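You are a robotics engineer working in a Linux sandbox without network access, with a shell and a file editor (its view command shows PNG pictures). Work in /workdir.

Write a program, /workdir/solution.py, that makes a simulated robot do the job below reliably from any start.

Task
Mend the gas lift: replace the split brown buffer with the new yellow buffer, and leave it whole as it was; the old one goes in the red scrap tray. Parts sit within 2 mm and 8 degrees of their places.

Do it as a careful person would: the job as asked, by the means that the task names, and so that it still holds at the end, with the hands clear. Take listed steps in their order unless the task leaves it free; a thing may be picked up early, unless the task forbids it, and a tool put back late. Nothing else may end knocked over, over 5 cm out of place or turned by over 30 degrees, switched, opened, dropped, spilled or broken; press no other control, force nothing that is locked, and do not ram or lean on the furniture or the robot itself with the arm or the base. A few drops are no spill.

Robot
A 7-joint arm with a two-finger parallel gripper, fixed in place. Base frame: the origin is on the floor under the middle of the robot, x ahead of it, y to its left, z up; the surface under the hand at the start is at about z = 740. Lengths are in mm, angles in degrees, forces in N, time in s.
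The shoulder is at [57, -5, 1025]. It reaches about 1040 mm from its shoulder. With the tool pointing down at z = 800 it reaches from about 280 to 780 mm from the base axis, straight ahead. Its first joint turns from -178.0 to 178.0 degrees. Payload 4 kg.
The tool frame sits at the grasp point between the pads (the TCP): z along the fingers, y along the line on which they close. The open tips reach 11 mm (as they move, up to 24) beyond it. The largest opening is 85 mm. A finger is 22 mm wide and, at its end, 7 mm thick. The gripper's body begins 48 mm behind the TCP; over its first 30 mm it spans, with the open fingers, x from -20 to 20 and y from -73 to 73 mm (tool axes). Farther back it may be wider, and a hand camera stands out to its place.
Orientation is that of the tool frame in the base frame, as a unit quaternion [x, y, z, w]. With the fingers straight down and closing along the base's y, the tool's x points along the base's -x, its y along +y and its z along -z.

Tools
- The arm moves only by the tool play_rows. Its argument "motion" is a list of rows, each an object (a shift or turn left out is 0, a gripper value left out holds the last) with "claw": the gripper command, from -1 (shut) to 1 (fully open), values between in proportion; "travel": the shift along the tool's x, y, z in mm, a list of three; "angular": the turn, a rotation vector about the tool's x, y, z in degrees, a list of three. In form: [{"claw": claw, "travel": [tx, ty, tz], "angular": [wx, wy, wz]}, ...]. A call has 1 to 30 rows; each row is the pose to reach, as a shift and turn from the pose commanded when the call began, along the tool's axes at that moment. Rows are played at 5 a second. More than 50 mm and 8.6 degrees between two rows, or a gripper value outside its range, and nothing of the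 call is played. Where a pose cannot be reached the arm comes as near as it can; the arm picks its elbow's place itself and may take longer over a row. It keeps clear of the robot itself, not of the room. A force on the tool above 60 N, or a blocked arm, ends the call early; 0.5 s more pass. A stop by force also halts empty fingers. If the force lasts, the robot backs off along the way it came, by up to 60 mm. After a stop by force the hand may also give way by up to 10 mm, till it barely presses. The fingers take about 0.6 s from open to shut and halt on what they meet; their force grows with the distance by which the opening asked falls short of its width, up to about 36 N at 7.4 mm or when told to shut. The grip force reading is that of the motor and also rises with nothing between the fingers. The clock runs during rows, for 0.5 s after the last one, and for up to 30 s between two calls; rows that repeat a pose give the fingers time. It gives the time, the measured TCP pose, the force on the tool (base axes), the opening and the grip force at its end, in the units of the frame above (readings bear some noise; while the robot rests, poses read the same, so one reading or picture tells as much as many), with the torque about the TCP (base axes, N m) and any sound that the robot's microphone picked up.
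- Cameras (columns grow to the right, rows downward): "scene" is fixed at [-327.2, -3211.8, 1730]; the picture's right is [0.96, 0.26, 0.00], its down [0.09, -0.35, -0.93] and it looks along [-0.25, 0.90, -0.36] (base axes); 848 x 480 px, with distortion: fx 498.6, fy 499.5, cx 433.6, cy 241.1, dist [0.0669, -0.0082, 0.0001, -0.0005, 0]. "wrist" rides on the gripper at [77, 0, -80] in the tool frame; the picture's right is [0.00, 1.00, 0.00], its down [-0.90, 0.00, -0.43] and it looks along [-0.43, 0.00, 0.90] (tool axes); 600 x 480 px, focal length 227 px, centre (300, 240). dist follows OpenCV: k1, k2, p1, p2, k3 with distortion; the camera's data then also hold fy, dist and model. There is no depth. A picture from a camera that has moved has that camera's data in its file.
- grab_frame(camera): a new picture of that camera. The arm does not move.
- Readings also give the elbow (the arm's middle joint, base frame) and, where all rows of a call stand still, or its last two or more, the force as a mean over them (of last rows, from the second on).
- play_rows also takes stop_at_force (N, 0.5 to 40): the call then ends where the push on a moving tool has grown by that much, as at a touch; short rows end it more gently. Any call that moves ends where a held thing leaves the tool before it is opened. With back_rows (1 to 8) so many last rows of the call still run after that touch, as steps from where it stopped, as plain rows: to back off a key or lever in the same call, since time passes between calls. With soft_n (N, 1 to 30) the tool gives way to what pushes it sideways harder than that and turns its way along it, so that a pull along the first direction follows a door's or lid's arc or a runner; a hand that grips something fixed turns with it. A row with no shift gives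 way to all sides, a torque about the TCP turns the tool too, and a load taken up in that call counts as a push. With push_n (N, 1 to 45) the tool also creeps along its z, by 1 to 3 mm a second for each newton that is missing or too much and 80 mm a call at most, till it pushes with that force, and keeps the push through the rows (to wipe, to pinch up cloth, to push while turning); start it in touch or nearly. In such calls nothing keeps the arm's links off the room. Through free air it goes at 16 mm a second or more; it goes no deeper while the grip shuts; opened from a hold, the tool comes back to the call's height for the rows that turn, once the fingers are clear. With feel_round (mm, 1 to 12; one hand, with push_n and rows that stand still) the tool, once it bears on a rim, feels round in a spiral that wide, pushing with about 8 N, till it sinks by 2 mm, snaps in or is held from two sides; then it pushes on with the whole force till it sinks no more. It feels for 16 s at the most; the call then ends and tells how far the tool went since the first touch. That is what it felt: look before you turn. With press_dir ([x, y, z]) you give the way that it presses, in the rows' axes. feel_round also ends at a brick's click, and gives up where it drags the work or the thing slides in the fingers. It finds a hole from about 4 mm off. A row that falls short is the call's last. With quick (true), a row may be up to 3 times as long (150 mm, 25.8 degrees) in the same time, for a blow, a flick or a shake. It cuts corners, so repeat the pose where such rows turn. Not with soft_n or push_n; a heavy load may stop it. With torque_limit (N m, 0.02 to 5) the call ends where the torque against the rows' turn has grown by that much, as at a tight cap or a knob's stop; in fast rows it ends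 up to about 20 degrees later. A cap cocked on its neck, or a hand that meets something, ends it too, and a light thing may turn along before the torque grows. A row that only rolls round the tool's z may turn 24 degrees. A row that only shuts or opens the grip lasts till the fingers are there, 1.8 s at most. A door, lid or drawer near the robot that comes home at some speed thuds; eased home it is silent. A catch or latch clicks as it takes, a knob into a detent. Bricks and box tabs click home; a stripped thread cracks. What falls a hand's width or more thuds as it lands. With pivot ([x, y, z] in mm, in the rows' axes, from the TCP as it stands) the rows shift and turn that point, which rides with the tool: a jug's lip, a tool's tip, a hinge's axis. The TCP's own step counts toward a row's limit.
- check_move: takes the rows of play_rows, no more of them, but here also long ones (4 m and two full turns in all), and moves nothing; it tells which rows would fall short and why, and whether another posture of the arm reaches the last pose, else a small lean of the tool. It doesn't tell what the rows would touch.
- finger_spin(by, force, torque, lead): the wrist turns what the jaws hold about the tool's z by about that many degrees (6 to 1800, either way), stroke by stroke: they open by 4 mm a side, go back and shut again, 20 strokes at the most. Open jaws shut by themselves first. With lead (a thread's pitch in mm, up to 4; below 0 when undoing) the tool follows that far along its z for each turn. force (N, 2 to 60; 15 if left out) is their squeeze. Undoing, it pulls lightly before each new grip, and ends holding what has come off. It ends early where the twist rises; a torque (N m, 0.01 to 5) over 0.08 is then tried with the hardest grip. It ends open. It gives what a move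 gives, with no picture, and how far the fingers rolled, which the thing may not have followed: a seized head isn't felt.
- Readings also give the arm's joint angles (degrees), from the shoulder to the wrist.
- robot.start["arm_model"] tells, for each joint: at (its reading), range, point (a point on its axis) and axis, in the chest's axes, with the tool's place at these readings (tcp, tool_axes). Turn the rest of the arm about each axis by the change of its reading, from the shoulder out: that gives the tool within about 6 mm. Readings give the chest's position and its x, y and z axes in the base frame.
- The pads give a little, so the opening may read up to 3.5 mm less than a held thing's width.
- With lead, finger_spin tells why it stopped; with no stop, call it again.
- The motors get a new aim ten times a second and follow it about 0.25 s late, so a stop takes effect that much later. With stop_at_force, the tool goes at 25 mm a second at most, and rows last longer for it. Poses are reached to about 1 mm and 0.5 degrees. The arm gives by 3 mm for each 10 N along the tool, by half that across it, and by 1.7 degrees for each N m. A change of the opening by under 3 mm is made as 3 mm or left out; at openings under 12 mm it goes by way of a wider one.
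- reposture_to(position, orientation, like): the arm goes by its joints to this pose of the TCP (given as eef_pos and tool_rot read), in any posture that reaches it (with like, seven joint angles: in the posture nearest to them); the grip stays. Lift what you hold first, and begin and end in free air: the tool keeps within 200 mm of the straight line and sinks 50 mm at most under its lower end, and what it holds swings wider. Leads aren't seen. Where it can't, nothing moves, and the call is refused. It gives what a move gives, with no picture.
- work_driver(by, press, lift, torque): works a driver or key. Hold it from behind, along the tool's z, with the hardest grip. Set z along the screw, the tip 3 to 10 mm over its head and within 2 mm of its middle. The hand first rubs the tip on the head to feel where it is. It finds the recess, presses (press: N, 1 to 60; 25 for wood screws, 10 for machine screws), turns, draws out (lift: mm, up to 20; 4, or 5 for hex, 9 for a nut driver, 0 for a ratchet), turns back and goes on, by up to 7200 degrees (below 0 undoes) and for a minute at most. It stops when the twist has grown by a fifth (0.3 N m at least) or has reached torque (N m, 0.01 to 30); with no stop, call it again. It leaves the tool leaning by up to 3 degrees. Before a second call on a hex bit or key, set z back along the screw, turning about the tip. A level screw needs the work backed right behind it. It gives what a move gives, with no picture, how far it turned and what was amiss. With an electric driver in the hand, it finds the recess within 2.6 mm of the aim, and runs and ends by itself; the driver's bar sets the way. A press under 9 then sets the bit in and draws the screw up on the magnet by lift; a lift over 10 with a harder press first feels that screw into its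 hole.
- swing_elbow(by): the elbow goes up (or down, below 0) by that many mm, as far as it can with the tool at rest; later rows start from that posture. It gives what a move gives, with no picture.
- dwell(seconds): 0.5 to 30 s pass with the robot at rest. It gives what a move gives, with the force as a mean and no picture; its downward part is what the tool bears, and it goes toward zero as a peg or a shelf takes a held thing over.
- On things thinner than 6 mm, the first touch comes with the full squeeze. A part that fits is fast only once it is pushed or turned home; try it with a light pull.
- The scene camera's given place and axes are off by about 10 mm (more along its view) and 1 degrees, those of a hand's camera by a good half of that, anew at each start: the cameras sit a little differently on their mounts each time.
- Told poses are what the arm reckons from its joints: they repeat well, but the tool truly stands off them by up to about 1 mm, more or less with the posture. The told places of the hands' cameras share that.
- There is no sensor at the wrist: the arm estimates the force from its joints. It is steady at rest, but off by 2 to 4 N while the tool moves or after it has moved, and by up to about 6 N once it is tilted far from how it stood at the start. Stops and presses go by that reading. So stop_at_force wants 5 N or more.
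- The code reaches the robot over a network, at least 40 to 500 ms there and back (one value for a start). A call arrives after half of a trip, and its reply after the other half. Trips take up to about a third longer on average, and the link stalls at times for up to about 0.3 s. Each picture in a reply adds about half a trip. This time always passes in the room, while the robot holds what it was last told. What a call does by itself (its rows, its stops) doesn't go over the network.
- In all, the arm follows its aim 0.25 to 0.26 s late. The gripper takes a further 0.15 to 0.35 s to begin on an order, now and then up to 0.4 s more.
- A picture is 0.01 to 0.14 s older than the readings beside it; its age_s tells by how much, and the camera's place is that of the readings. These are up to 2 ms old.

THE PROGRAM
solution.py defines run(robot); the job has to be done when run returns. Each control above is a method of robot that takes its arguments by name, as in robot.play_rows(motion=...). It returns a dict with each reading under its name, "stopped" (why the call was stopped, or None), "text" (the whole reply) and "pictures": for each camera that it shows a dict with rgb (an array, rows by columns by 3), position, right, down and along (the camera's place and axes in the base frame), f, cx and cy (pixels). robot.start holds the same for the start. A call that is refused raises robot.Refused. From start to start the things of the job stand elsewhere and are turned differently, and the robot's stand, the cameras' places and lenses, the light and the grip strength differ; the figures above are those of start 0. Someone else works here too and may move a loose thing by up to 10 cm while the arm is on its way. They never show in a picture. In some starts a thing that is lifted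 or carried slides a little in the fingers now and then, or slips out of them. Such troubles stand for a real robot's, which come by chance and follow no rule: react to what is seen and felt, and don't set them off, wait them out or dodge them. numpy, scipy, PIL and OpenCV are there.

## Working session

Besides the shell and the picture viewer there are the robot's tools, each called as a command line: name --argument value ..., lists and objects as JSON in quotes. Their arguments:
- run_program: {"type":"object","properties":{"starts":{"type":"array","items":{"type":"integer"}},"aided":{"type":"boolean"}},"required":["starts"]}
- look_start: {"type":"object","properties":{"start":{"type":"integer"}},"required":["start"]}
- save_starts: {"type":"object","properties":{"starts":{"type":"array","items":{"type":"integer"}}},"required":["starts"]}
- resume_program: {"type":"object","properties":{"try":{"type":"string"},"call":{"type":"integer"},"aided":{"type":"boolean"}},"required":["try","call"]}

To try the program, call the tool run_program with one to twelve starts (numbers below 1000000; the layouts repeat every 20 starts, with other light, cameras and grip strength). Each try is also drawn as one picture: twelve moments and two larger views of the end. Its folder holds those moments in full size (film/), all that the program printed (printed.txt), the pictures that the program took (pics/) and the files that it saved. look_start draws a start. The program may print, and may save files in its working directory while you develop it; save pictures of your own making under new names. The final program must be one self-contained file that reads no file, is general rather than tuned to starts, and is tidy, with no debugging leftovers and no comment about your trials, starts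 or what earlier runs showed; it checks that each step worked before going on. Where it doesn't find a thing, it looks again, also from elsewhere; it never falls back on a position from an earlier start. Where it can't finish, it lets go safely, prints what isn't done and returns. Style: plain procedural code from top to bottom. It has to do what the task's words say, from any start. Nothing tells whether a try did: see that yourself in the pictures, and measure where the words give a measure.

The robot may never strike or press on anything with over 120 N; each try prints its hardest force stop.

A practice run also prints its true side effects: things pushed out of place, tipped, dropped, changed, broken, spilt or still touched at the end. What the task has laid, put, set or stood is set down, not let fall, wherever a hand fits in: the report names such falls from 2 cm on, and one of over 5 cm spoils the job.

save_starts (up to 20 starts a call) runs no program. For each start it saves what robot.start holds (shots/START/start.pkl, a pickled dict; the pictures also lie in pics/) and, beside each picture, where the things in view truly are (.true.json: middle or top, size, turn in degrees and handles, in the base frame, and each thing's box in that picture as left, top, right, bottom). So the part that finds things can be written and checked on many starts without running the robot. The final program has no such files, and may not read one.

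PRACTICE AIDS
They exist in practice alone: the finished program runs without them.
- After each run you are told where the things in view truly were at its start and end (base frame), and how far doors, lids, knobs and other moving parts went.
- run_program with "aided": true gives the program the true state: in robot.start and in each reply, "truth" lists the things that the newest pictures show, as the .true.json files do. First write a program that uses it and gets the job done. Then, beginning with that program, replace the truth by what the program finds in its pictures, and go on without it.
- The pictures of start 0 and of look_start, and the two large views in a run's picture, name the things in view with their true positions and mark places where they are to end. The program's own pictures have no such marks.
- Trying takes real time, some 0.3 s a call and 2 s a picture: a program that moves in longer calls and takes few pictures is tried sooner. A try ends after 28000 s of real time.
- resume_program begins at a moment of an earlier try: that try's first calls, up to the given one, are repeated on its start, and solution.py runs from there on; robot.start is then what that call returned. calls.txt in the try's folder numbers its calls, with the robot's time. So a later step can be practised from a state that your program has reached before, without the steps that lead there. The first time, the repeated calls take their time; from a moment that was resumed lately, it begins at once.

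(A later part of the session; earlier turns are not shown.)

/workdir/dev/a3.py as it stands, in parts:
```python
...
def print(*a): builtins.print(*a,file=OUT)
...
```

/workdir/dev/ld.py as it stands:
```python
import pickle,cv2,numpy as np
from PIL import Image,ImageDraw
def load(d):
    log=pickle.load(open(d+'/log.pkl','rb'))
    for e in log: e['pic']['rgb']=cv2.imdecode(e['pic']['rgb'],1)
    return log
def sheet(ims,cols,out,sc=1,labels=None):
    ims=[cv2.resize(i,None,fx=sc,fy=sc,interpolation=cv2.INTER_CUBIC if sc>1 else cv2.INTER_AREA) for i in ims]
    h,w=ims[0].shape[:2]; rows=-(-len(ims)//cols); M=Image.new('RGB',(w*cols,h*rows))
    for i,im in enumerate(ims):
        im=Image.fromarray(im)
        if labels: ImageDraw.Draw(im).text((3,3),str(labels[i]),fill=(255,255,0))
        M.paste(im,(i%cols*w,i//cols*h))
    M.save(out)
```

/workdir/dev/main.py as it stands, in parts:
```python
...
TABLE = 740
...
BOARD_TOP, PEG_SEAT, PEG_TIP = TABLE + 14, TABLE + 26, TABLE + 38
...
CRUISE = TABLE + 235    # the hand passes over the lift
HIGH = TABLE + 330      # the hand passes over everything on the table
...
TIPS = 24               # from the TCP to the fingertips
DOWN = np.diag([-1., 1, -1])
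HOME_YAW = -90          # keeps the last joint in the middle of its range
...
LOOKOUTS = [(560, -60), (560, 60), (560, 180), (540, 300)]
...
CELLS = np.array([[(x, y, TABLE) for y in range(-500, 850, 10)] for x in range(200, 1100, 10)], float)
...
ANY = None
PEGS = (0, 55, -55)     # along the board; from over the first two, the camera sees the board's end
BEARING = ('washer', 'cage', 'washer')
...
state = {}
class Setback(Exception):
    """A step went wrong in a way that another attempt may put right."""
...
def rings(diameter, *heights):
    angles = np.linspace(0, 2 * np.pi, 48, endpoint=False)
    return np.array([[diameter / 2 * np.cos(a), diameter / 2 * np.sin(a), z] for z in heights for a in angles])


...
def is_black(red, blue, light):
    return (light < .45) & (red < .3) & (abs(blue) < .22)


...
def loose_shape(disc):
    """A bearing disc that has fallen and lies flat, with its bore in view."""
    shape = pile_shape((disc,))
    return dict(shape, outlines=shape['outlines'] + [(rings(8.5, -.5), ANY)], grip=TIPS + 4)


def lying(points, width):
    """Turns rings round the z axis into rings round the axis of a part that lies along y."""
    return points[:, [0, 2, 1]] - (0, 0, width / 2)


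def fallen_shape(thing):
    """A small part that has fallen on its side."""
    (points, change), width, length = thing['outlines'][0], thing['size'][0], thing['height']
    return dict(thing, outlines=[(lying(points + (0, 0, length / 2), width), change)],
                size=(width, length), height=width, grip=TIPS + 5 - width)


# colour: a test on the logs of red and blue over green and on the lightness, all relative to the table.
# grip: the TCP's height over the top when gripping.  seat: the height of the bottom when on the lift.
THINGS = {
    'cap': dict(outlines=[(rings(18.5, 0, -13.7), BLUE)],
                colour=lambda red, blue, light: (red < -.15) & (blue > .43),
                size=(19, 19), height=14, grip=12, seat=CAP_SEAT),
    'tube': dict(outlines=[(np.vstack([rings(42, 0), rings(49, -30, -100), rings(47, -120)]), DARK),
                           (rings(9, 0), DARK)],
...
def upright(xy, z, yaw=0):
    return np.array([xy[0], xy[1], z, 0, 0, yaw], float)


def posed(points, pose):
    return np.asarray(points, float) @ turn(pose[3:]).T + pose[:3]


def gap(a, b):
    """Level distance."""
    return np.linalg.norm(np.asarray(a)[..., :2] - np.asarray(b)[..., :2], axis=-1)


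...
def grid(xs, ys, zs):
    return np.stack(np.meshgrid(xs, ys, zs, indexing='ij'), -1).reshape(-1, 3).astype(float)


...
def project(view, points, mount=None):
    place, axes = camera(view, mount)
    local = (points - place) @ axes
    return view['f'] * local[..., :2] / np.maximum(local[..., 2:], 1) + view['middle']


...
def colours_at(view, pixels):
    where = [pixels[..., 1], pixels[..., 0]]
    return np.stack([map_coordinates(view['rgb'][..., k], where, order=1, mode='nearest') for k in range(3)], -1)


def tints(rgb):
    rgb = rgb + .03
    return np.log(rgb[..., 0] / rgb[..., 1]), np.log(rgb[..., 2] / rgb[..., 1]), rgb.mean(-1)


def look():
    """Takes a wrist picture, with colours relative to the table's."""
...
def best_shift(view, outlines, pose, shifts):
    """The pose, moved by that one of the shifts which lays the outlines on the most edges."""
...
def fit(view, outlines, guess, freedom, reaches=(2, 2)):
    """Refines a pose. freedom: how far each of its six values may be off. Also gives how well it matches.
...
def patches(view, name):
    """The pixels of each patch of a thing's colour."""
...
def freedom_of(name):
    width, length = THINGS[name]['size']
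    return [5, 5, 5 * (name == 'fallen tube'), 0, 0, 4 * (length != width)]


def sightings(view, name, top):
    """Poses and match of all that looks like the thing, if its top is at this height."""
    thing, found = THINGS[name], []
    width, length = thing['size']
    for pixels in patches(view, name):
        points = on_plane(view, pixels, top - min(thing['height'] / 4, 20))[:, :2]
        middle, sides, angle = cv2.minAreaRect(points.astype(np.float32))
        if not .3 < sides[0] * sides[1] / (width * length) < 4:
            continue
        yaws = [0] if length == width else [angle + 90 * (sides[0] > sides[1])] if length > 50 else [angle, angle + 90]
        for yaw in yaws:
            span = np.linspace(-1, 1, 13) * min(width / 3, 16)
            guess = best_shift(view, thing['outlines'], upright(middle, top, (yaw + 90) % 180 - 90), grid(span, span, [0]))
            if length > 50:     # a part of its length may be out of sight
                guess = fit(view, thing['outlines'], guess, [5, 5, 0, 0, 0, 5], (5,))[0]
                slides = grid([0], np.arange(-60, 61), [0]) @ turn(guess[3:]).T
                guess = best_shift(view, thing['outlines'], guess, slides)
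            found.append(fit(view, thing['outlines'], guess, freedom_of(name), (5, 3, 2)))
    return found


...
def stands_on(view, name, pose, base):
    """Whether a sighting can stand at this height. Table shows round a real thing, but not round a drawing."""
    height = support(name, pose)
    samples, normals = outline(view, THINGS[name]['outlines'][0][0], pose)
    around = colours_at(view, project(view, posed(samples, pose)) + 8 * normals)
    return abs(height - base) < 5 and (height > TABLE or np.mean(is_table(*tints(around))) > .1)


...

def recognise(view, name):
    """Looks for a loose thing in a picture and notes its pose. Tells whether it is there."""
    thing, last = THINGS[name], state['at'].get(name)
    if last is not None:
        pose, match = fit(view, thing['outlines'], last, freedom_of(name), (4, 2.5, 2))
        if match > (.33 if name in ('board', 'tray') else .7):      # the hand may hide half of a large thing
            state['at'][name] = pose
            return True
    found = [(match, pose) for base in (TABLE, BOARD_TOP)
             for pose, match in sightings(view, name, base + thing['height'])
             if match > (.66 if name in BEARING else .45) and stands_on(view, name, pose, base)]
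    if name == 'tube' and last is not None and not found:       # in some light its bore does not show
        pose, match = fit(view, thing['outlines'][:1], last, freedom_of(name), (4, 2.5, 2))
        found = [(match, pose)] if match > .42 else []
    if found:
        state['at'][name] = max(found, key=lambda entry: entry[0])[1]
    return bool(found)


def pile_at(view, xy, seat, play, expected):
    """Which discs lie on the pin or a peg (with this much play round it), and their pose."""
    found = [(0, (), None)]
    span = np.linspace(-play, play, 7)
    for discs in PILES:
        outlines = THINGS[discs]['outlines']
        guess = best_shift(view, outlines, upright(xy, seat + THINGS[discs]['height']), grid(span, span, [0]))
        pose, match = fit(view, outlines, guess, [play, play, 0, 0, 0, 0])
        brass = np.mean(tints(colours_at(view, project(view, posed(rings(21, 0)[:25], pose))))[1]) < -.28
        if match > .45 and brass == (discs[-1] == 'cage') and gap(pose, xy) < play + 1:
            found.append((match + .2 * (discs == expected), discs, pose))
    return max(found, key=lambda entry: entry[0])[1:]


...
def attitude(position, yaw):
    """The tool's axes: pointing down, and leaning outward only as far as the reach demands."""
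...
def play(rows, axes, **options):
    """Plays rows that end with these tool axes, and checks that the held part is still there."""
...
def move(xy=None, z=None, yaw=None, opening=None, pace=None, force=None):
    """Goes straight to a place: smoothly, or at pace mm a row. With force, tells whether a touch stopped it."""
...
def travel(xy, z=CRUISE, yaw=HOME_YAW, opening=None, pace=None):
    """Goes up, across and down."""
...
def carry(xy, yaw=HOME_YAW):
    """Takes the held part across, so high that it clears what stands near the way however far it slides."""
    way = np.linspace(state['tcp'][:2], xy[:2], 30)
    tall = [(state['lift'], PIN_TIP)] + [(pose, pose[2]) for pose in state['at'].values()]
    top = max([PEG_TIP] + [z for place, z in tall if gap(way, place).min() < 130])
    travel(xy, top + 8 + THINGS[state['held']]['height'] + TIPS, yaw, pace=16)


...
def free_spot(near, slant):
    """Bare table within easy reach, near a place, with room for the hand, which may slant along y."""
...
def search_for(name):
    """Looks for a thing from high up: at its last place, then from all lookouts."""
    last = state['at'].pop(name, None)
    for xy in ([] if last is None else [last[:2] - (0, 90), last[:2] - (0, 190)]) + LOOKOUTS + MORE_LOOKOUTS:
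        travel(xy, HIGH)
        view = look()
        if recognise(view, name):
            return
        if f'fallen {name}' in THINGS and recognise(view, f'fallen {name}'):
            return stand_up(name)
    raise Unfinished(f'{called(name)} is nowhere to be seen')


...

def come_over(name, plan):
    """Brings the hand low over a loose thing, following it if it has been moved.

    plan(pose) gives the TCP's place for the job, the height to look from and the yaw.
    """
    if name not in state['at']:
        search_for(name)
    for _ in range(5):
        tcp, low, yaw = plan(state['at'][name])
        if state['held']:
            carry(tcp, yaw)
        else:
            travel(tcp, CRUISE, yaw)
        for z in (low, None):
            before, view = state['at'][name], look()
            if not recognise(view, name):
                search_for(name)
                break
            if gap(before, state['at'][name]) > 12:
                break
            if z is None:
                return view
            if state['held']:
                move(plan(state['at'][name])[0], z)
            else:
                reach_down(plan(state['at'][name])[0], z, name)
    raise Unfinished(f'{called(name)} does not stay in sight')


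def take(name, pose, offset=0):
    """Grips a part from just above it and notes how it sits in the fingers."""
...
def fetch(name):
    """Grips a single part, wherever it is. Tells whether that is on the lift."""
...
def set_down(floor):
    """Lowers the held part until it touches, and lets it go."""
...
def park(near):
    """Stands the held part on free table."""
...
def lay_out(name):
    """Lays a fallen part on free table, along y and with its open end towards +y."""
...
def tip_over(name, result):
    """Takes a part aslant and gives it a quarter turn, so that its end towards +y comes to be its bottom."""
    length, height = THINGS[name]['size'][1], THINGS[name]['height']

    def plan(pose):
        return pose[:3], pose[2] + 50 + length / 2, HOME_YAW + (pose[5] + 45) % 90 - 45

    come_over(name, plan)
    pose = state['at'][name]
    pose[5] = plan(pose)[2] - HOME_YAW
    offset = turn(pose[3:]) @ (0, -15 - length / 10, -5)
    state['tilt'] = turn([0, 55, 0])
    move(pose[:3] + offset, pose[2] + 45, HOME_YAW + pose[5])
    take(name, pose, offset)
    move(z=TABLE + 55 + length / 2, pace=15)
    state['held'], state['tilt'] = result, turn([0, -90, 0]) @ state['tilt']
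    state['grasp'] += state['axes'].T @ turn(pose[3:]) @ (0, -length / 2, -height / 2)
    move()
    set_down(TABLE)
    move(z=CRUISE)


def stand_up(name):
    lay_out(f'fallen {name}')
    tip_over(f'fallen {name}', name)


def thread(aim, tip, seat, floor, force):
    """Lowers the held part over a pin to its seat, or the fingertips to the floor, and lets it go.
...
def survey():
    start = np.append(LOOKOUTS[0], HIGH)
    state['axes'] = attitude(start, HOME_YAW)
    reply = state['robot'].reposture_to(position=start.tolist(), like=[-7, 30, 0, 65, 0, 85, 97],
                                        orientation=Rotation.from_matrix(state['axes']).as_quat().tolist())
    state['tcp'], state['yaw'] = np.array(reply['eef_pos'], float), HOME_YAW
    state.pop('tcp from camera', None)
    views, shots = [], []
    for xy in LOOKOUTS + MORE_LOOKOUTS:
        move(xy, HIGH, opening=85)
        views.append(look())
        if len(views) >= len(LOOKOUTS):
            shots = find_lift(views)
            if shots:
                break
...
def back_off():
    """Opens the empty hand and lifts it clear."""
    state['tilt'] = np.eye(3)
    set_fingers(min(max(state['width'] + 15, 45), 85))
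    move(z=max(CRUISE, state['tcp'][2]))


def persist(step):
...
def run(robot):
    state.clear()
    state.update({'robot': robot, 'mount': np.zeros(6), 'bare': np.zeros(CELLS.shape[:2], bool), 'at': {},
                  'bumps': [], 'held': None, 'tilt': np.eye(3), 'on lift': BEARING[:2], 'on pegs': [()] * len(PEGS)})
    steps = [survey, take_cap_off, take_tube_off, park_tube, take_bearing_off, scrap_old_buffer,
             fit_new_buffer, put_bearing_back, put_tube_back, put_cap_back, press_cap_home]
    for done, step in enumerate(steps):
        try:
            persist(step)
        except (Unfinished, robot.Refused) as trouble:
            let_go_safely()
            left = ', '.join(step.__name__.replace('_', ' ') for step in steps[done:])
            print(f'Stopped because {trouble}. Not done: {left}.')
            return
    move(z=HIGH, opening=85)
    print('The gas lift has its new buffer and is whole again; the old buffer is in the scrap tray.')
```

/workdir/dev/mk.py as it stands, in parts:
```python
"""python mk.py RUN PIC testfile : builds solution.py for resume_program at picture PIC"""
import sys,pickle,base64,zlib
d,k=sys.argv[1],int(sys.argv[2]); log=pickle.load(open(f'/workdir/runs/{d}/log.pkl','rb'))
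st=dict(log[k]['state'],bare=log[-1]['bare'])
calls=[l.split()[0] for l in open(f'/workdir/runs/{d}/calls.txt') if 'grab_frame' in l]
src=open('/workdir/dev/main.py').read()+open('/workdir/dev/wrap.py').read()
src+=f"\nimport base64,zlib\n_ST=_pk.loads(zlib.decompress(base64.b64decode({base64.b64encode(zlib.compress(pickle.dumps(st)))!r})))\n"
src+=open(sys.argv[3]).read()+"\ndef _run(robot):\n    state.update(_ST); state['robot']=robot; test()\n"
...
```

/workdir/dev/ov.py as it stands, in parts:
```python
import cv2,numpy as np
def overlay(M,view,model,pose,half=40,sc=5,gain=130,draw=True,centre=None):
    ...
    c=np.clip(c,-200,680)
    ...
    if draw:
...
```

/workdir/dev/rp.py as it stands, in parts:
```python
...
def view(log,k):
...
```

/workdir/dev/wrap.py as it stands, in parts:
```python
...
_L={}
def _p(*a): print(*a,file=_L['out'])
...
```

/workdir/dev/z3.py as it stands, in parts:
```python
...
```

View /workdir/pics/m1.png

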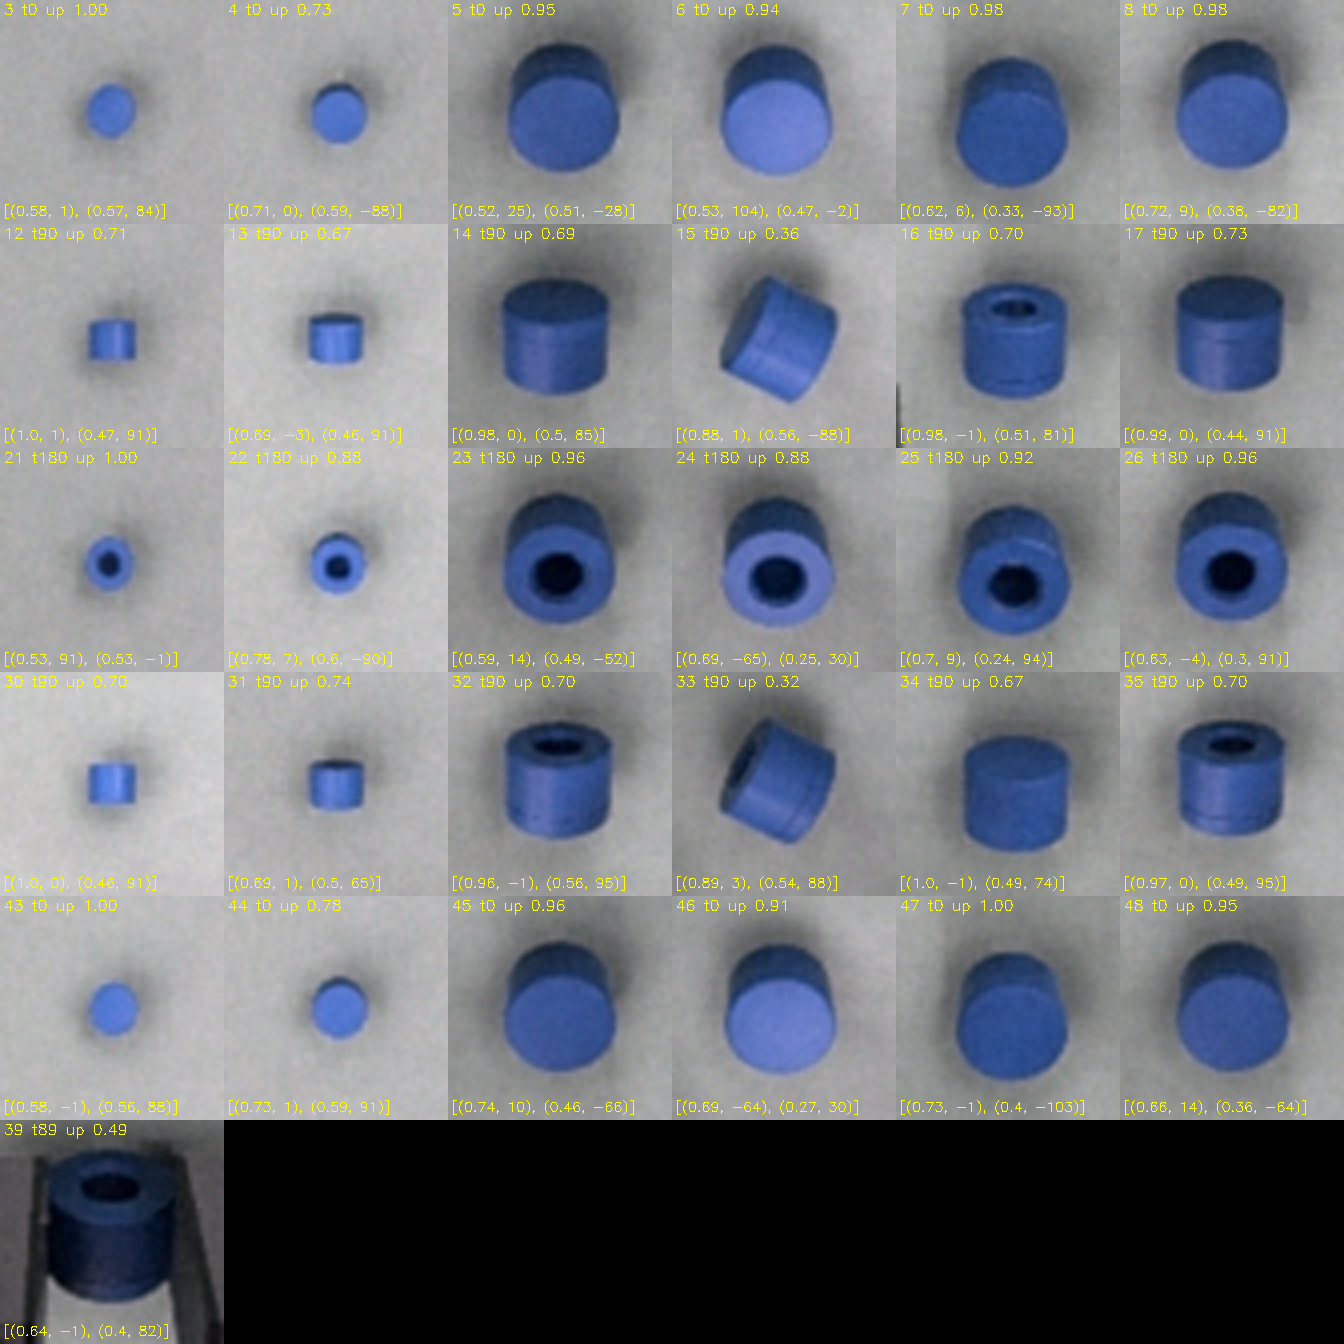

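```bash
cd /workdir/dev; python - <<'E'
s=open('main.py').read()
def rep(a,b):
    global s
    assert s.count(a)==1,a
    s=s.replace(a,b)
rep("size=(width, length), height=width, grip=TIPS + 5 - width)","size=(width, length), height=width, grip=TIPS + 4 - width, match=.6)")
rep("[(rings(8.5, -.5), ANY)], grip=TIPS + 4)","[(rings(8.5, -.5), ANY)], grip=TIPS + 4, match=.66)")
rep("""# grip: the TCP's height over the top when gripping.  seat: the height of the bottom when on the lift.
""","""# grip: the TCP's height over the top when gripping.  seat: the height of the bottom when on the lift.
# match: how well a sighting has to match, for things that are easily mistaken.
""")
old=s[s.index("def recognise("):s.index("def pile_at(")]
rep(old,'''def locate(view, name):
    """The match and pose of a loose thing in a picture: near its last place, else wherever it shows."""
    thing, last = THINGS[name], state['at'].get(name)
    if last is not None:
        pose, match = fit(view, thing['outlines'], last, freedom_of(name), (4, 2.5, 2))
        if match > (.33 if name in ('board', 'tray') else .7):      # the hand may hide half of a large thing
            return match, pose
    found = [(match, pose) for base in (TABLE, BOARD_TOP)
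             for pose, match in sightings(view, name, base + thing['height'])
             if match > thing.get('match', .45) and stands_on(view, name, pose, base)]
    if name == 'tube' and last is not None and not found:       # in some light its bore does not show
        pose, match = fit(view, thing['outlines'][:1], last, freedom_of(name), (4, 2.5, 2))
        found = [(match, pose)] if match > .42 else []
    return max(found, key=lambda entry: entry[0], default=(0, None))


def recognise(view, name):
    """Tells whether a picture shows a loose thing, and not fallen over. If so, its pose is noted."""
    match, pose = locate(view, name)
    if match and f'fallen {name}' in THINGS and match < .9:
        rival, rival_pose = locate(view, f'fallen {name}')
        if rival > match + .1 and gap(rival_pose, pose) < 20:
            return False
    if match:
        state['at'][name] = pose
    return match > 0


def is_open(view, name, rim):
    """Whether the end of a part that has this rim is the open one: the tube is white inside, the cap dark."""
    middle = rim.mean(0)
    inner, outer = (tints(colours_at(view, project(view, middle + share * (rim - middle)))) for share in (.3, .78))
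    return np.mean(is_black(*outer)) < .6 if 'tube' in name else np.median(inner[2]) < np.median(outer[2]) / 2


''')
rep('''    come_over(name, plan)
    take(name, state['at'][name])
    return False
''','''    view = come_over(name, plan)
    pose = state['at'][name]
    take(name, pose)
    if name == 'cap' and is_open(view, name, posed(rings(thing['size'][0], 0), pose)):
        carry(free_spot(pose, slant=True))
        set_down(TABLE)
        tip_over('cap', 'fallen cap')
        tip_over('fallen cap', 'cap')
        raise Setback('the cap was upside down')
    return False
''')
rep('''    view = look()
    end = project(view, posed(lying(rings(.78 * width, side * length / 2), width), pose))
    closed = np.mean(THINGS[name]['colour'](*tints(colours_at(view, end)))) > .6
    by_its_ends = abs(state['width'] - length) < abs(state['width'] - width)
    carry(free_spot(pose, slant=True), HOME_YAW - (90 if by_its_ends else 180 * closed))
''','''    if abs(state['width'] - length) < abs(state['width'] - width):      # a buffer looks much the same crosswise
        yaw = HOME_YAW - 90
    elif is_open(look(), name, posed(lying(rings(width, side * length / 2), width), pose)):
        yaw = HOME_YAW
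    else:
        yaw = HOME_YAW - 180
    carry(free_spot(pose, slant=True), yaw)
''')
rep("(0, -15 - length / 10, -5)","(0, -15 - length / 10, -2.5)")
rep('''def stand_up(name):
    lay_out(f'fallen {name}')
    tip_over(f'fallen {name}', name)


''','')
rep('''            return stand_up(name)
''','''            lay_out(f'fallen {name}')
            return tip_over(f'fallen {name}', name)
''')
rep('''            span = np.linspace(-1, 1, 13) * min(width / 3, 16)
            guess = best_shift(view, thing['outlines'], upright(middle, top, (yaw + 90) % 180 - 90), grid(span, span, [0]))
''','''            guess = upright(middle, top, (yaw + 90) % 180 - 90)
            guess = best_shift(view, thing['outlines'], guess, grid(span, span, [0]))
''')
rep('''    width, length = thing['size']
    for pixels in patches(view, name):''','''    width, length = thing['size']
    span = np.linspace(-1, 1, 13) * min(width / 3, 16)
    for pixels in patches(view, name):''')
rep('''    state.update({'robot': robot, 'mount': np.zeros(6), 'bare': np.zeros(CELLS.shape[:2], bool), 'at': {},
                  'bumps': [], 'held': None, 'tilt': np.eye(3), 'on lift': BEARING[:2], 'on pegs': [()] * len(PEGS)})
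''','''    state.update({'robot': robot, 'tcp': np.array(robot.start['eef_pos'], float), 'axes': DOWN, 'yaw': 0,
                  'tilt': np.eye(3), 'width': robot.start['gripper_width'], 'held': None, 'bumps': [],
                  'mount': np.zeros(6), 'bare': np.zeros(CELLS.shape[:2], bool),
                  'at': {}, 'on lift': BEARING[:2], 'on pegs': [()] * len(PEGS)})
''')
rep('''    start = np.append(LOOKOUTS[0], HIGH)
    state['axes'] = attitude(start, HOME_YAW)
    reply = state['robot'].reposture_to(position=start.tolist(), like=[-7, 30, 0, 65, 0, 85, 97],
                                        orientation=Rotation.from_matrix(state['axes']).as_quat().tolist())
    state['tcp'], state['yaw'] = np.array(reply['eef_pos'], float), HOME_YAW
''','''    start = np.append(LOOKOUTS[0], HIGH)
    axes = attitude(start, HOME_YAW)
    reply = state['robot'].reposture_to(position=start.tolist(), like=[-7, 30, 0, 65, 0, 85, 97],
                                        orientation=Rotation.from_matrix(axes).as_quat().tolist())
    state['tcp'], state['axes'], state['yaw'] = np.array(reply['eef_pos'], float), axes, HOME_YAW
''')
open('main.py','w').write(s)
E
awk 'length>120' main.py
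cat > z4.py <<'E'
def test():
    b=np.zeros(CELLS.shape[:2],bool); b[:,:state['bare'].shape[1]]=state['bare']; state['bare']=b
    state['bumps']=[]; rng=np.random.default_rng(SEED); L=state['lift']
    for NAME,KEY,N in JOBS:
      for i in range(N+1):
        try: persist(lambda: fetch(NAME))
        except Unfinished as e: print('FAILED',e); return
        t=[(o['tilt']) for o in _L['log'][-1]['truth'] if KEY in o['name']]
        if t and min(t[0],180-t[0] if NAME!='cap' else 999)>5: print('HELD BADLY',t)
        try:
            if i==N: park(state['tcp']); move(z=CRUISE); break
            a=rng.uniform(-3.3,-1.9); u=np.array([np.cos(a),np.sin(a)]); d=rng.uniform(75,130)
            travel(L+(d+64)*u,978,pace=16)
            v=state['axes'].T@np.append(-16*u,0)
            state['held']=None
            rows=[dict(travel=(v*k).tolist(),claw=-1 if k<2 else -.1) for k in range(1,8)]
            play(rows,state['axes']); state['at'][NAME]=upright(state['tcp'],740+THINGS[NAME]['height']); state['tilt']=np.eye(3)
        except Setback: back_off()
        travel(state['at'][NAME],HIGH,opening=60); look()
        print(KEY,[(o['centre'],o['tilt']) for o in _L['log'][-1]['truth'] if KEY in o['name']])
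E
(echo "SEED=1; JOBS=[('new buffer','yellow',8),('cap','cap',8),('old buffer','brown',6)]"; cat z4.py) > z4a.py; python mk.py 043_start70616 37 z4a.py
```

```text
call 123 scrap_old_buffer
```

resume_program --try "043_start70616" --call 123 --aided true

```text
start 70616: the program ran to its end; ended at 1829 s after 858 calls; force stops 0; side effects: none; picture: runs/054_start70616/film.png
truly, at the start (base frame, mm): yellow buffer middle [682.0, 17.0, 751.0], turned 65.0 degrees; outer tube middle [556.0, 150.0, 852.0], turned -90.0 degrees; retaining cap middle [556.0, 150.0, 920.0], turned -90.0 degrees; scrap top [539.0, -132.0, 744.0], turned -62.0 degrees; parking board middle [526.0, 370.0, 759.0], turned -90.0 degrees
truly, at the end (base frame, mm): yellow buffer middle [392.0, 103.0, 752.0], turned 148.0 degrees; bearing washer middle [526.0, 371.0, 767.0], turned -89.0 degrees; outer tube middle [381.0, 380.0, 800.0], turned -90.0 degrees; retaining cap middle [380.0, -201.0, 747.0], turned 116.0 degrees; split brown buffer middle [401.0, 181.0, 751.0], turned -159.0 degrees; parking board middle [526.0, 370.0, 759.0], turned -90.0 degrees; red scrap tray middle [539.0, -132.0, 757.0], turned -62.0 degrees
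yellow [([513.0, -29.0, 751.0], 0)]
yellow []
yellow []
yellow []
yellow []
yellow [([452.0, 57.0, 751.0], 180)]
yellow [([407.0, 114.0, 751.0], 180)]
yellow []
!! Setback the new buffer slipped out of the fingers
yellow [([410.0, 96.0, 752.0], 90)]
cap [([408.0, 161.0, 747.0], 180)]
!! Setback the cap was upside down
cap [([439.0, 190.0, 747.0], 180)]
!! Setback the cap was upside down
cap [([533.0, 50.0, 747.0], 180)]
!! Setback the cap was upside down
cap [([441.0, 101.0, 747.0], 180)]
!! Setback the hand met something beside the cap
!! Setback the cap was upside down
cap [([498.0, 41.0, 747.0], 0)]
cap [([435.0, 100.0, 747.0], 0)]
cap [([312.0, 193.0, 747.0], 180)]
!! Setback the cap was upside down
cap [([477.0, 45.0, 747.0], 180)]
!! Setback the cap was upside down
brown [([451.0, 53.0, 751.0], 180)]
brown []
brown [([342.0, 160.0, 752.0], 90)]
brown [([476.0, 174.0, 751.0], 0)]
!! Setback the old buffer slipped out of the fingers
brown [([297.0, 177.0, 751.0], 0)]
brown []
```

```bash
cd /workdir/dev; python - <<'E'
import pickle
log=pickle.load(open('../runs/054_start70616/log.pkl','rb'))
last=None
for k,e in enumerate(log):
    t=[(o['centre'],o['tilt']) for o in e['truth'] if 'yellow' in o['name']]
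    if t and t!=last: print(k,e['tag'][-40:],e['state']['tcp'].round(),t); last=t
E
grep -n "!!" -B2 ../runs/054_start70616/log.txt | cut -c1-220 | grep -v "^--" | grep -B2 "met some\|slipped"
```

```text
0 test/fetch/come_over [682.  18. 975.] [([682.0, 17.0, 751.0], 0)]
3 test [ 489.  110. 1070.] [([513.0, -29.0, 751.0], 0)]
12 test/fetch/take [446.  96. 769.] [([446.0, 95.0, 751.0], 180)]
18 test/fetch/take [451. 118. 769.] [([451.0, 118.0, 751.0], 180)]
24 test/fetch/take [418. 136. 769.] [([418.0, 135.0, 751.0], 180)]
30 test/fetch/take [481. 104. 770.] [([482.0, 103.0, 751.0], 180)]
31 test [ 522.  106. 1070.] [([452.0, 57.0, 751.0], 180)]
36 test/fetch/take [451.  58. 770.] [([451.0, 57.0, 751.0], 180)]
37 test [ 490.  130. 1071.] [([407.0, 114.0, 751.0], 180)]
41 test/fetch/take [406. 114. 769.] [([406.0, 114.0, 751.0], 180)]
47 test/fetch/take [466. 134. 769.] [([466.0, 133.0, 751.0], 180)]
48 test [ 421.   40. 1070.] [([410.0, 96.0, 752.0], 90)]
97 test [ 486.  111. 1071.] [([405.0, 100.0, 752.0], 90)]
101 test/fetch/come_over [441. 102. 975.] [([392.0, 103.0, 752.0], 90)]
248-  test/park/carry/travel/move 506.1 [420.5, 39.7, 977.9] F [2.9, 1.8, 1.4] w 23.7 g 34.5  
249-  test/park/set_down/move 510.7 [420.5, 40.1, 874.2] F [1.1, 1.3, 2.4] w 0.0 g 27.0 stopped in row 22: the held thing left the tool; the command {'heard': 'thud'}
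250:!! Setback the new buffer slipped out of the fingers
--
566-   > recognise ('cap', np.True_, [440.5, 102.15, 754.0, 0.0, 0.0, 0.0], [0.95])
567-  test/fetch/take/reach_down/move 983.2 [442.7, 100.5, 773.8] F [2.7, 0.6, 3.6] w 38.1 g 0.0 stopped in row 7: the force on the tool changed by as much a 
568:!! Setback the hand met something beside the cap
--
1072-   > take ('old buffer', 'grasp', [-0.35, -0.03, -6.94], 'vs', [-0.46, -0.08, -6.94], [0.86])
1073-  test/travel/move 1725.8 [475.2, 174.3, 907.9] F [0.7, 0.1, 0.6] w 0.0 g 25.9 stopped in row 10: the held thing left the tool; the command {'heard': 'thud'}
1074:!! Setback the old buffer slipped out of the fingers
```

```bash
cd /workdir/dev; python - <<'E'
from rp import *
log=load('../runs/054_start70616'); ims=[]
for k in (1,2,11,12,40,41):
    t=[o for o in log[k]['truth'] if 'yellow' in o['name']]; v=view(log,k)
    c=t[0]['centre'] if t else state['at']['new buffer']
    im=overlay(M,v,[],M.upright(c,755),half=45,sc=3,draw=False,gain=170); cv2.putText(im,f'{k} {t[0]["tilt"] if t else "?"}',(3,14),0,.5,(255,0,0),1); ims.append(im)
cv2.imwrite('../pics/m1.png',np.hstack(ims)[...,::-1])
E
cat > z6.py <<'E'
def test():
    b=np.zeros(CELLS.shape[:2],bool); b[:,:state['bare'].shape[1]]=state['bare']; state['bare']=b
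    state['bumps']=[]; rng=np.random.default_rng(SEED); L=state['lift']
    for NAME,KEY,N in JOBS:
      F='fallen '+NAME; THINGS['tmp']=dict(THINGS[NAME],grip=27-THINGS[NAME]['height']+1)
      for i in range(N):
        def lay():
            if not state['held']: fetch(NAME)
            carry(free_spot(state['tcp'],True)); set_down(TABLE); state['at']['tmp']=state['at'].pop(NAME)
            tip_over('tmp',F); come_over(F,lambda p:(p[:3],p[2]+50,HOME_YAW)); take(F,state['at'][F])
            xy=state['tcp'][:2]+rng.uniform(0,40,2); y=rng.uniform(-290,-30); carry(xy,y); set_down(TABLE); move(z=CRUISE)
            state['at'][NAME]=upright(state['at'].pop(F)[:2]+rng.uniform(-40,40,2),740+THINGS[NAME]['height'])
        try:
            persist(lay); _p('== LAID',NAME); n=len(_L['log'])
            persist(lambda: fetch(NAME))
        except Unfinished as e: print('FAILED',e); return
        t=[o['tilt'] for e in _L['log'][n:] for o in e['truth'] if KEY in o['name']]
        print(NAME,t[0],'->',t[-1],len(_L['log'])-n,'pics')
      persist(lambda:(state['held'] or fetch(NAME),park(state['tcp']))); move(z=CRUISE)
E
(echo "SEED=2; JOBS=[('new buffer','yellow',4),('cap','cap',4),('old buffer','brown',2)]"; cat z6.py) > z6a.py; grep -n "^PIC.* scrap_old_buffer$" ../runs/041_start60106/log.txt ../runs/041_start60004/log.txt;  python mk.py 041_start60106 $(grep "^PIC.* scrap_old_buffer$" ../runs/041_start60106/log.txt | cut -d' ' -f2) z6a.py
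```

```text
../runs/041_start60106/log.txt:163:PIC 36 scrap_old_buffer
../runs/041_start60004/log.txt:175:PIC 38 scrap_old_buffer
call 121 scrap_old_buffer
```

View /workdir/pics/m1.png

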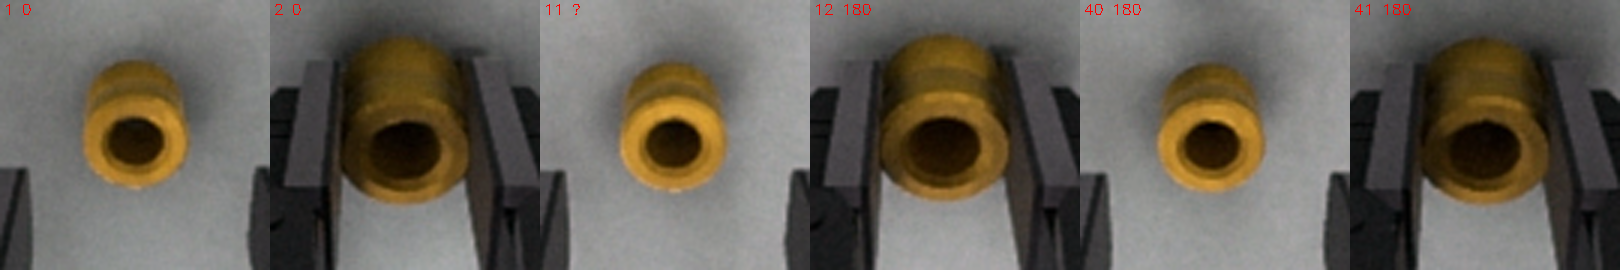

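resume_program --try "041_start60106" --call 121 --aided true

```text
start 60106: the program ran to its end; ended at 1992 s after 903 calls; force stops 0; side effects: none; picture: runs/055_start60106/film.png
truly, at the start (base frame, mm): yellow buffer middle [664.0, 7.0, 751.0], turned 73.0 degrees; outer tube middle [656.0, 150.0, 852.0], turned -90.0 degrees; retaining cap middle [656.0, 150.0, 920.0], turned -90.0 degrees; scrap top [611.0, -151.0, 744.0], turned 15.0 degrees
truly, at the end (base frame, mm): yellow buffer middle [420.0, -160.0, 751.0], turned 40.0 degrees; outer tube middle [481.0, 360.0, 800.0], turned -90.0 degrees; retaining cap middle [421.0, -20.0, 747.0], turned -101.0 degrees; split brown buffer middle [540.0, 19.0, 751.0], turned -84.0 degrees; red scrap tray middle [611.0, -151.0, 757.0], turned 15.0 degrees; parking board middle [626.0, 370.0, 759.0], turned -90.0 degrees
new buffer 90 -> 180 11 pics
new buffer 90 -> 180 11 pics
new buffer 90 -> 180 12 pics
new buffer 90 -> 180 12 pics
cap 90 -> 0 12 pics
cap 90 -> 0 12 pics
cap 90 -> 0 14 pics
cap 90 -> 0 18 pics
old buffer 90 -> 180 12 pics
old buffer 90 -> 180 11 pics
```

```bash
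cd /workdir/dev; sed -i 's/^SPOTS=.*/SPOTS=[((400,-270),-90),((330,560),100),((680,-120),-30),((440,480),10)]/; s/^    park(state\[.tcp.\]); move(z=CRUISE)/    persist(lambda:(state["held"] or fetch("tube"),park(state["tcp"]))); move(z=CRUISE)/' z3.py; python mk.py 043_start70616 65 z3.py
```

```text
call 215 put_tube_back/put_on_lift/fetch/take
```

resume_program --try "042_start70616" --call 210 --aided true

```text
start 70616: the program ran to its end; ended at 894 s after 300 calls; force stops 0; side effects: none; picture: runs/056_start70616/film.png
truly, at the start (base frame, mm): yellow buffer middle [682.0, 17.0, 751.0], turned 65.0 degrees; outer tube middle [556.0, 150.0, 852.0], turned -90.0 degrees; retaining cap middle [556.0, 150.0, 920.0], turned -90.0 degrees; scrap top [539.0, -132.0, 744.0], turned -62.0 degrees; parking board middle [526.0, 370.0, 759.0], turned -90.0 degrees
truly, at the end (base frame, mm): bearing washer middle [556.0, 150.0, 908.0], turned -86.0 degrees; outer tube middle [381.0, 360.0, 800.0], turned -15.0 degrees; retaining cap middle [401.0, 160.0, 747.0], turned -90.0 degrees; parking board middle [526.0, 370.0, 759.0], turned -90.0 degrees; leaflet middle [773.0, 399.0, 873.0], turned -83.0 degrees
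!! Setback the tube slipped out of the fingers
(400, -270) ok
(330, 560) ok
!! Setback the fallen tube slipped out of the fingers
(680, -120) ok
(440, 480) ok
```

```bash
cd /workdir; grep "!!\|set_down.*stopped\|> take ('fallen" runs/056_start70616/log.txt | cut -c1-150; (cat dev/main.py dev/wrap.py; echo "_DROPS=['take_cap_off','scrap_old_buffer','fit_new_buffer','put_cap_back']") > solution.py
```

```text
!! Setback the tube slipped out of the fingers
  test/put/set_down/move 352.7 [400.0, -269.8, 835.7] F [2.9, -1.3, 2.1] w 48.3 g 34.9 stopped in row 9: the force on the tool changed by as much a 
   > take ('fallen tube', 'grasp', [-1.27, -22.47, 12.44], 'vs', [-1.27, -22.47, 12.44], [0.25])
  fetch/come_over/search_for/lay_out/set_down/move 404.5 [379.6, 20.2, 775.5] F [0.6, -0.6, -0.8] w 48.0 g 34.4 stopped in row 9: the force on the too
   > take ('fallen tube', 'grasp', [-1.62, 26.69, 14.64], 'vs', [-0.64, 25.51, 14.64], [0.43])
  fetch/come_over/search_for/tip_over/set_down/move 430.0 [380.3, -28.8, 830.2] F [4.1, 2.2, 1.7] w 47.4 g 33.8 stopped in row 6: the force on the too
  test/put/set_down/move 460.2 [328.9, 559.9, 836.3] F [1.9, 0.4, 2.2] w 47.7 g 35.4 stopped in row 9: the force on the tool changed by as much a 
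   > take ('fallen tube', 'grasp', [-1.24, 21.14, 12.36], 'vs', [-1.24, 21.14, 12.36], [0.17])
  fetch/come_over/search_for/lay_out/set_down/move 551.0 [379.7, 321.1, 771.9] F [2.8, 1.7, -0.6] w 48.3 g 34.8 stopped in row 12: the force on the to
   > take ('fallen tube', 'grasp', [-0.24, 26.24, 15.41], 'vs', [-0.24, 26.24, 15.41], [0.2])
  fetch/come_over/search_for/tip_over/set_down/move 576.7 [380.2, 275.3, 831.1] F [2.3, 0.3, 1.2] w 47.4 g 35.0 stopped in row 7: the force on the too
  test/put/set_down/move 613.9 [680.2, -118.8, 835.8] F [1.8, 0.6, 0.5] w 47.7 g 34.6 stopped in row 10: the force on the tool changed by as much  
   > take ('fallen tube', 'grasp', [18.77, -11.12, 11.71], 'vs', [18.77, -11.12, 11.71], [0.28])
  fetch/come_over/search_for/lay_out/set_down/move 677.8 [378.8, 319.9, 773.7] F [0.4, 0.7, -1.0] w 48.0 g 34.4 stopped in row 10: the force on the to
   > take ('fallen tube', 'grasp', [-0.02, 25.98, 15.05], 'vs', [-0.02, 25.98, 15.05], [0.12])
!! Setback the fallen tube slipped out of the fingers
   > take ('fallen tube', 'grasp', [-0.01, -22.41, 11.54], 'vs', [-0.01, -22.41, 11.54], [0.24])
  fetch/come_over/search_for/lay_out/set_down/move 737.6 [380.1, 320.5, 776.6] F [2.8, -0.1, -2.0] w 49.3 g 34.2 stopped in row 11: the force on the t
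   > take ('fallen tube', 'grasp', [-1.48, 27.31, 15.31], 'vs', [-0.6, 26.48, 15.31], [0.45])
  fetch/come_over/search_for/tip_over/set_down/move 763.4 [375.6, 272.0, 830.6] F [3.4, 0.9, 1.5] w 48.3 g 34.6 stopped in row 8: the force on the too
  test/put/set_down/move 789.0 [439.0, 480.0, 835.7] F [-0.8, -0.3, -0.8] w 48.3 g 34.8 stopped in row 10: the force on the tool changed by as much  
   > take ('fallen tube', 'grasp', [21.25, 3.0, 12.53], 'vs', [21.25, 3.0, 12.53], [0.29])
  fetch/come_over/search_for/lay_out/set_down/move 842.4 [381.1, 419.2, 774.8] F [1.2, -0.7, -0.9] w 48.0 g 34.7 stopped in row 11: the force on the t
   > take ('fallen tube', 'grasp', [0.53, 26.42, 15.2], 'vs', [0.53, 26.42, 15.2], [0.35])
  fetch/come_over/search_for/tip_over/set_down/move 868.5 [380.4, 371.6, 830.8] F [3.9, -1.2, 2.2] w 47.7 g 34.8 stopped in row 7: the force on the to
  test/park/set_down/move 890.9 [380.1, 360.0, 835.8] F [0.6, 0.1, -0.7] w 47.4 g 34.7 stopped in row 9: the force on the tool changed by as much a 
```

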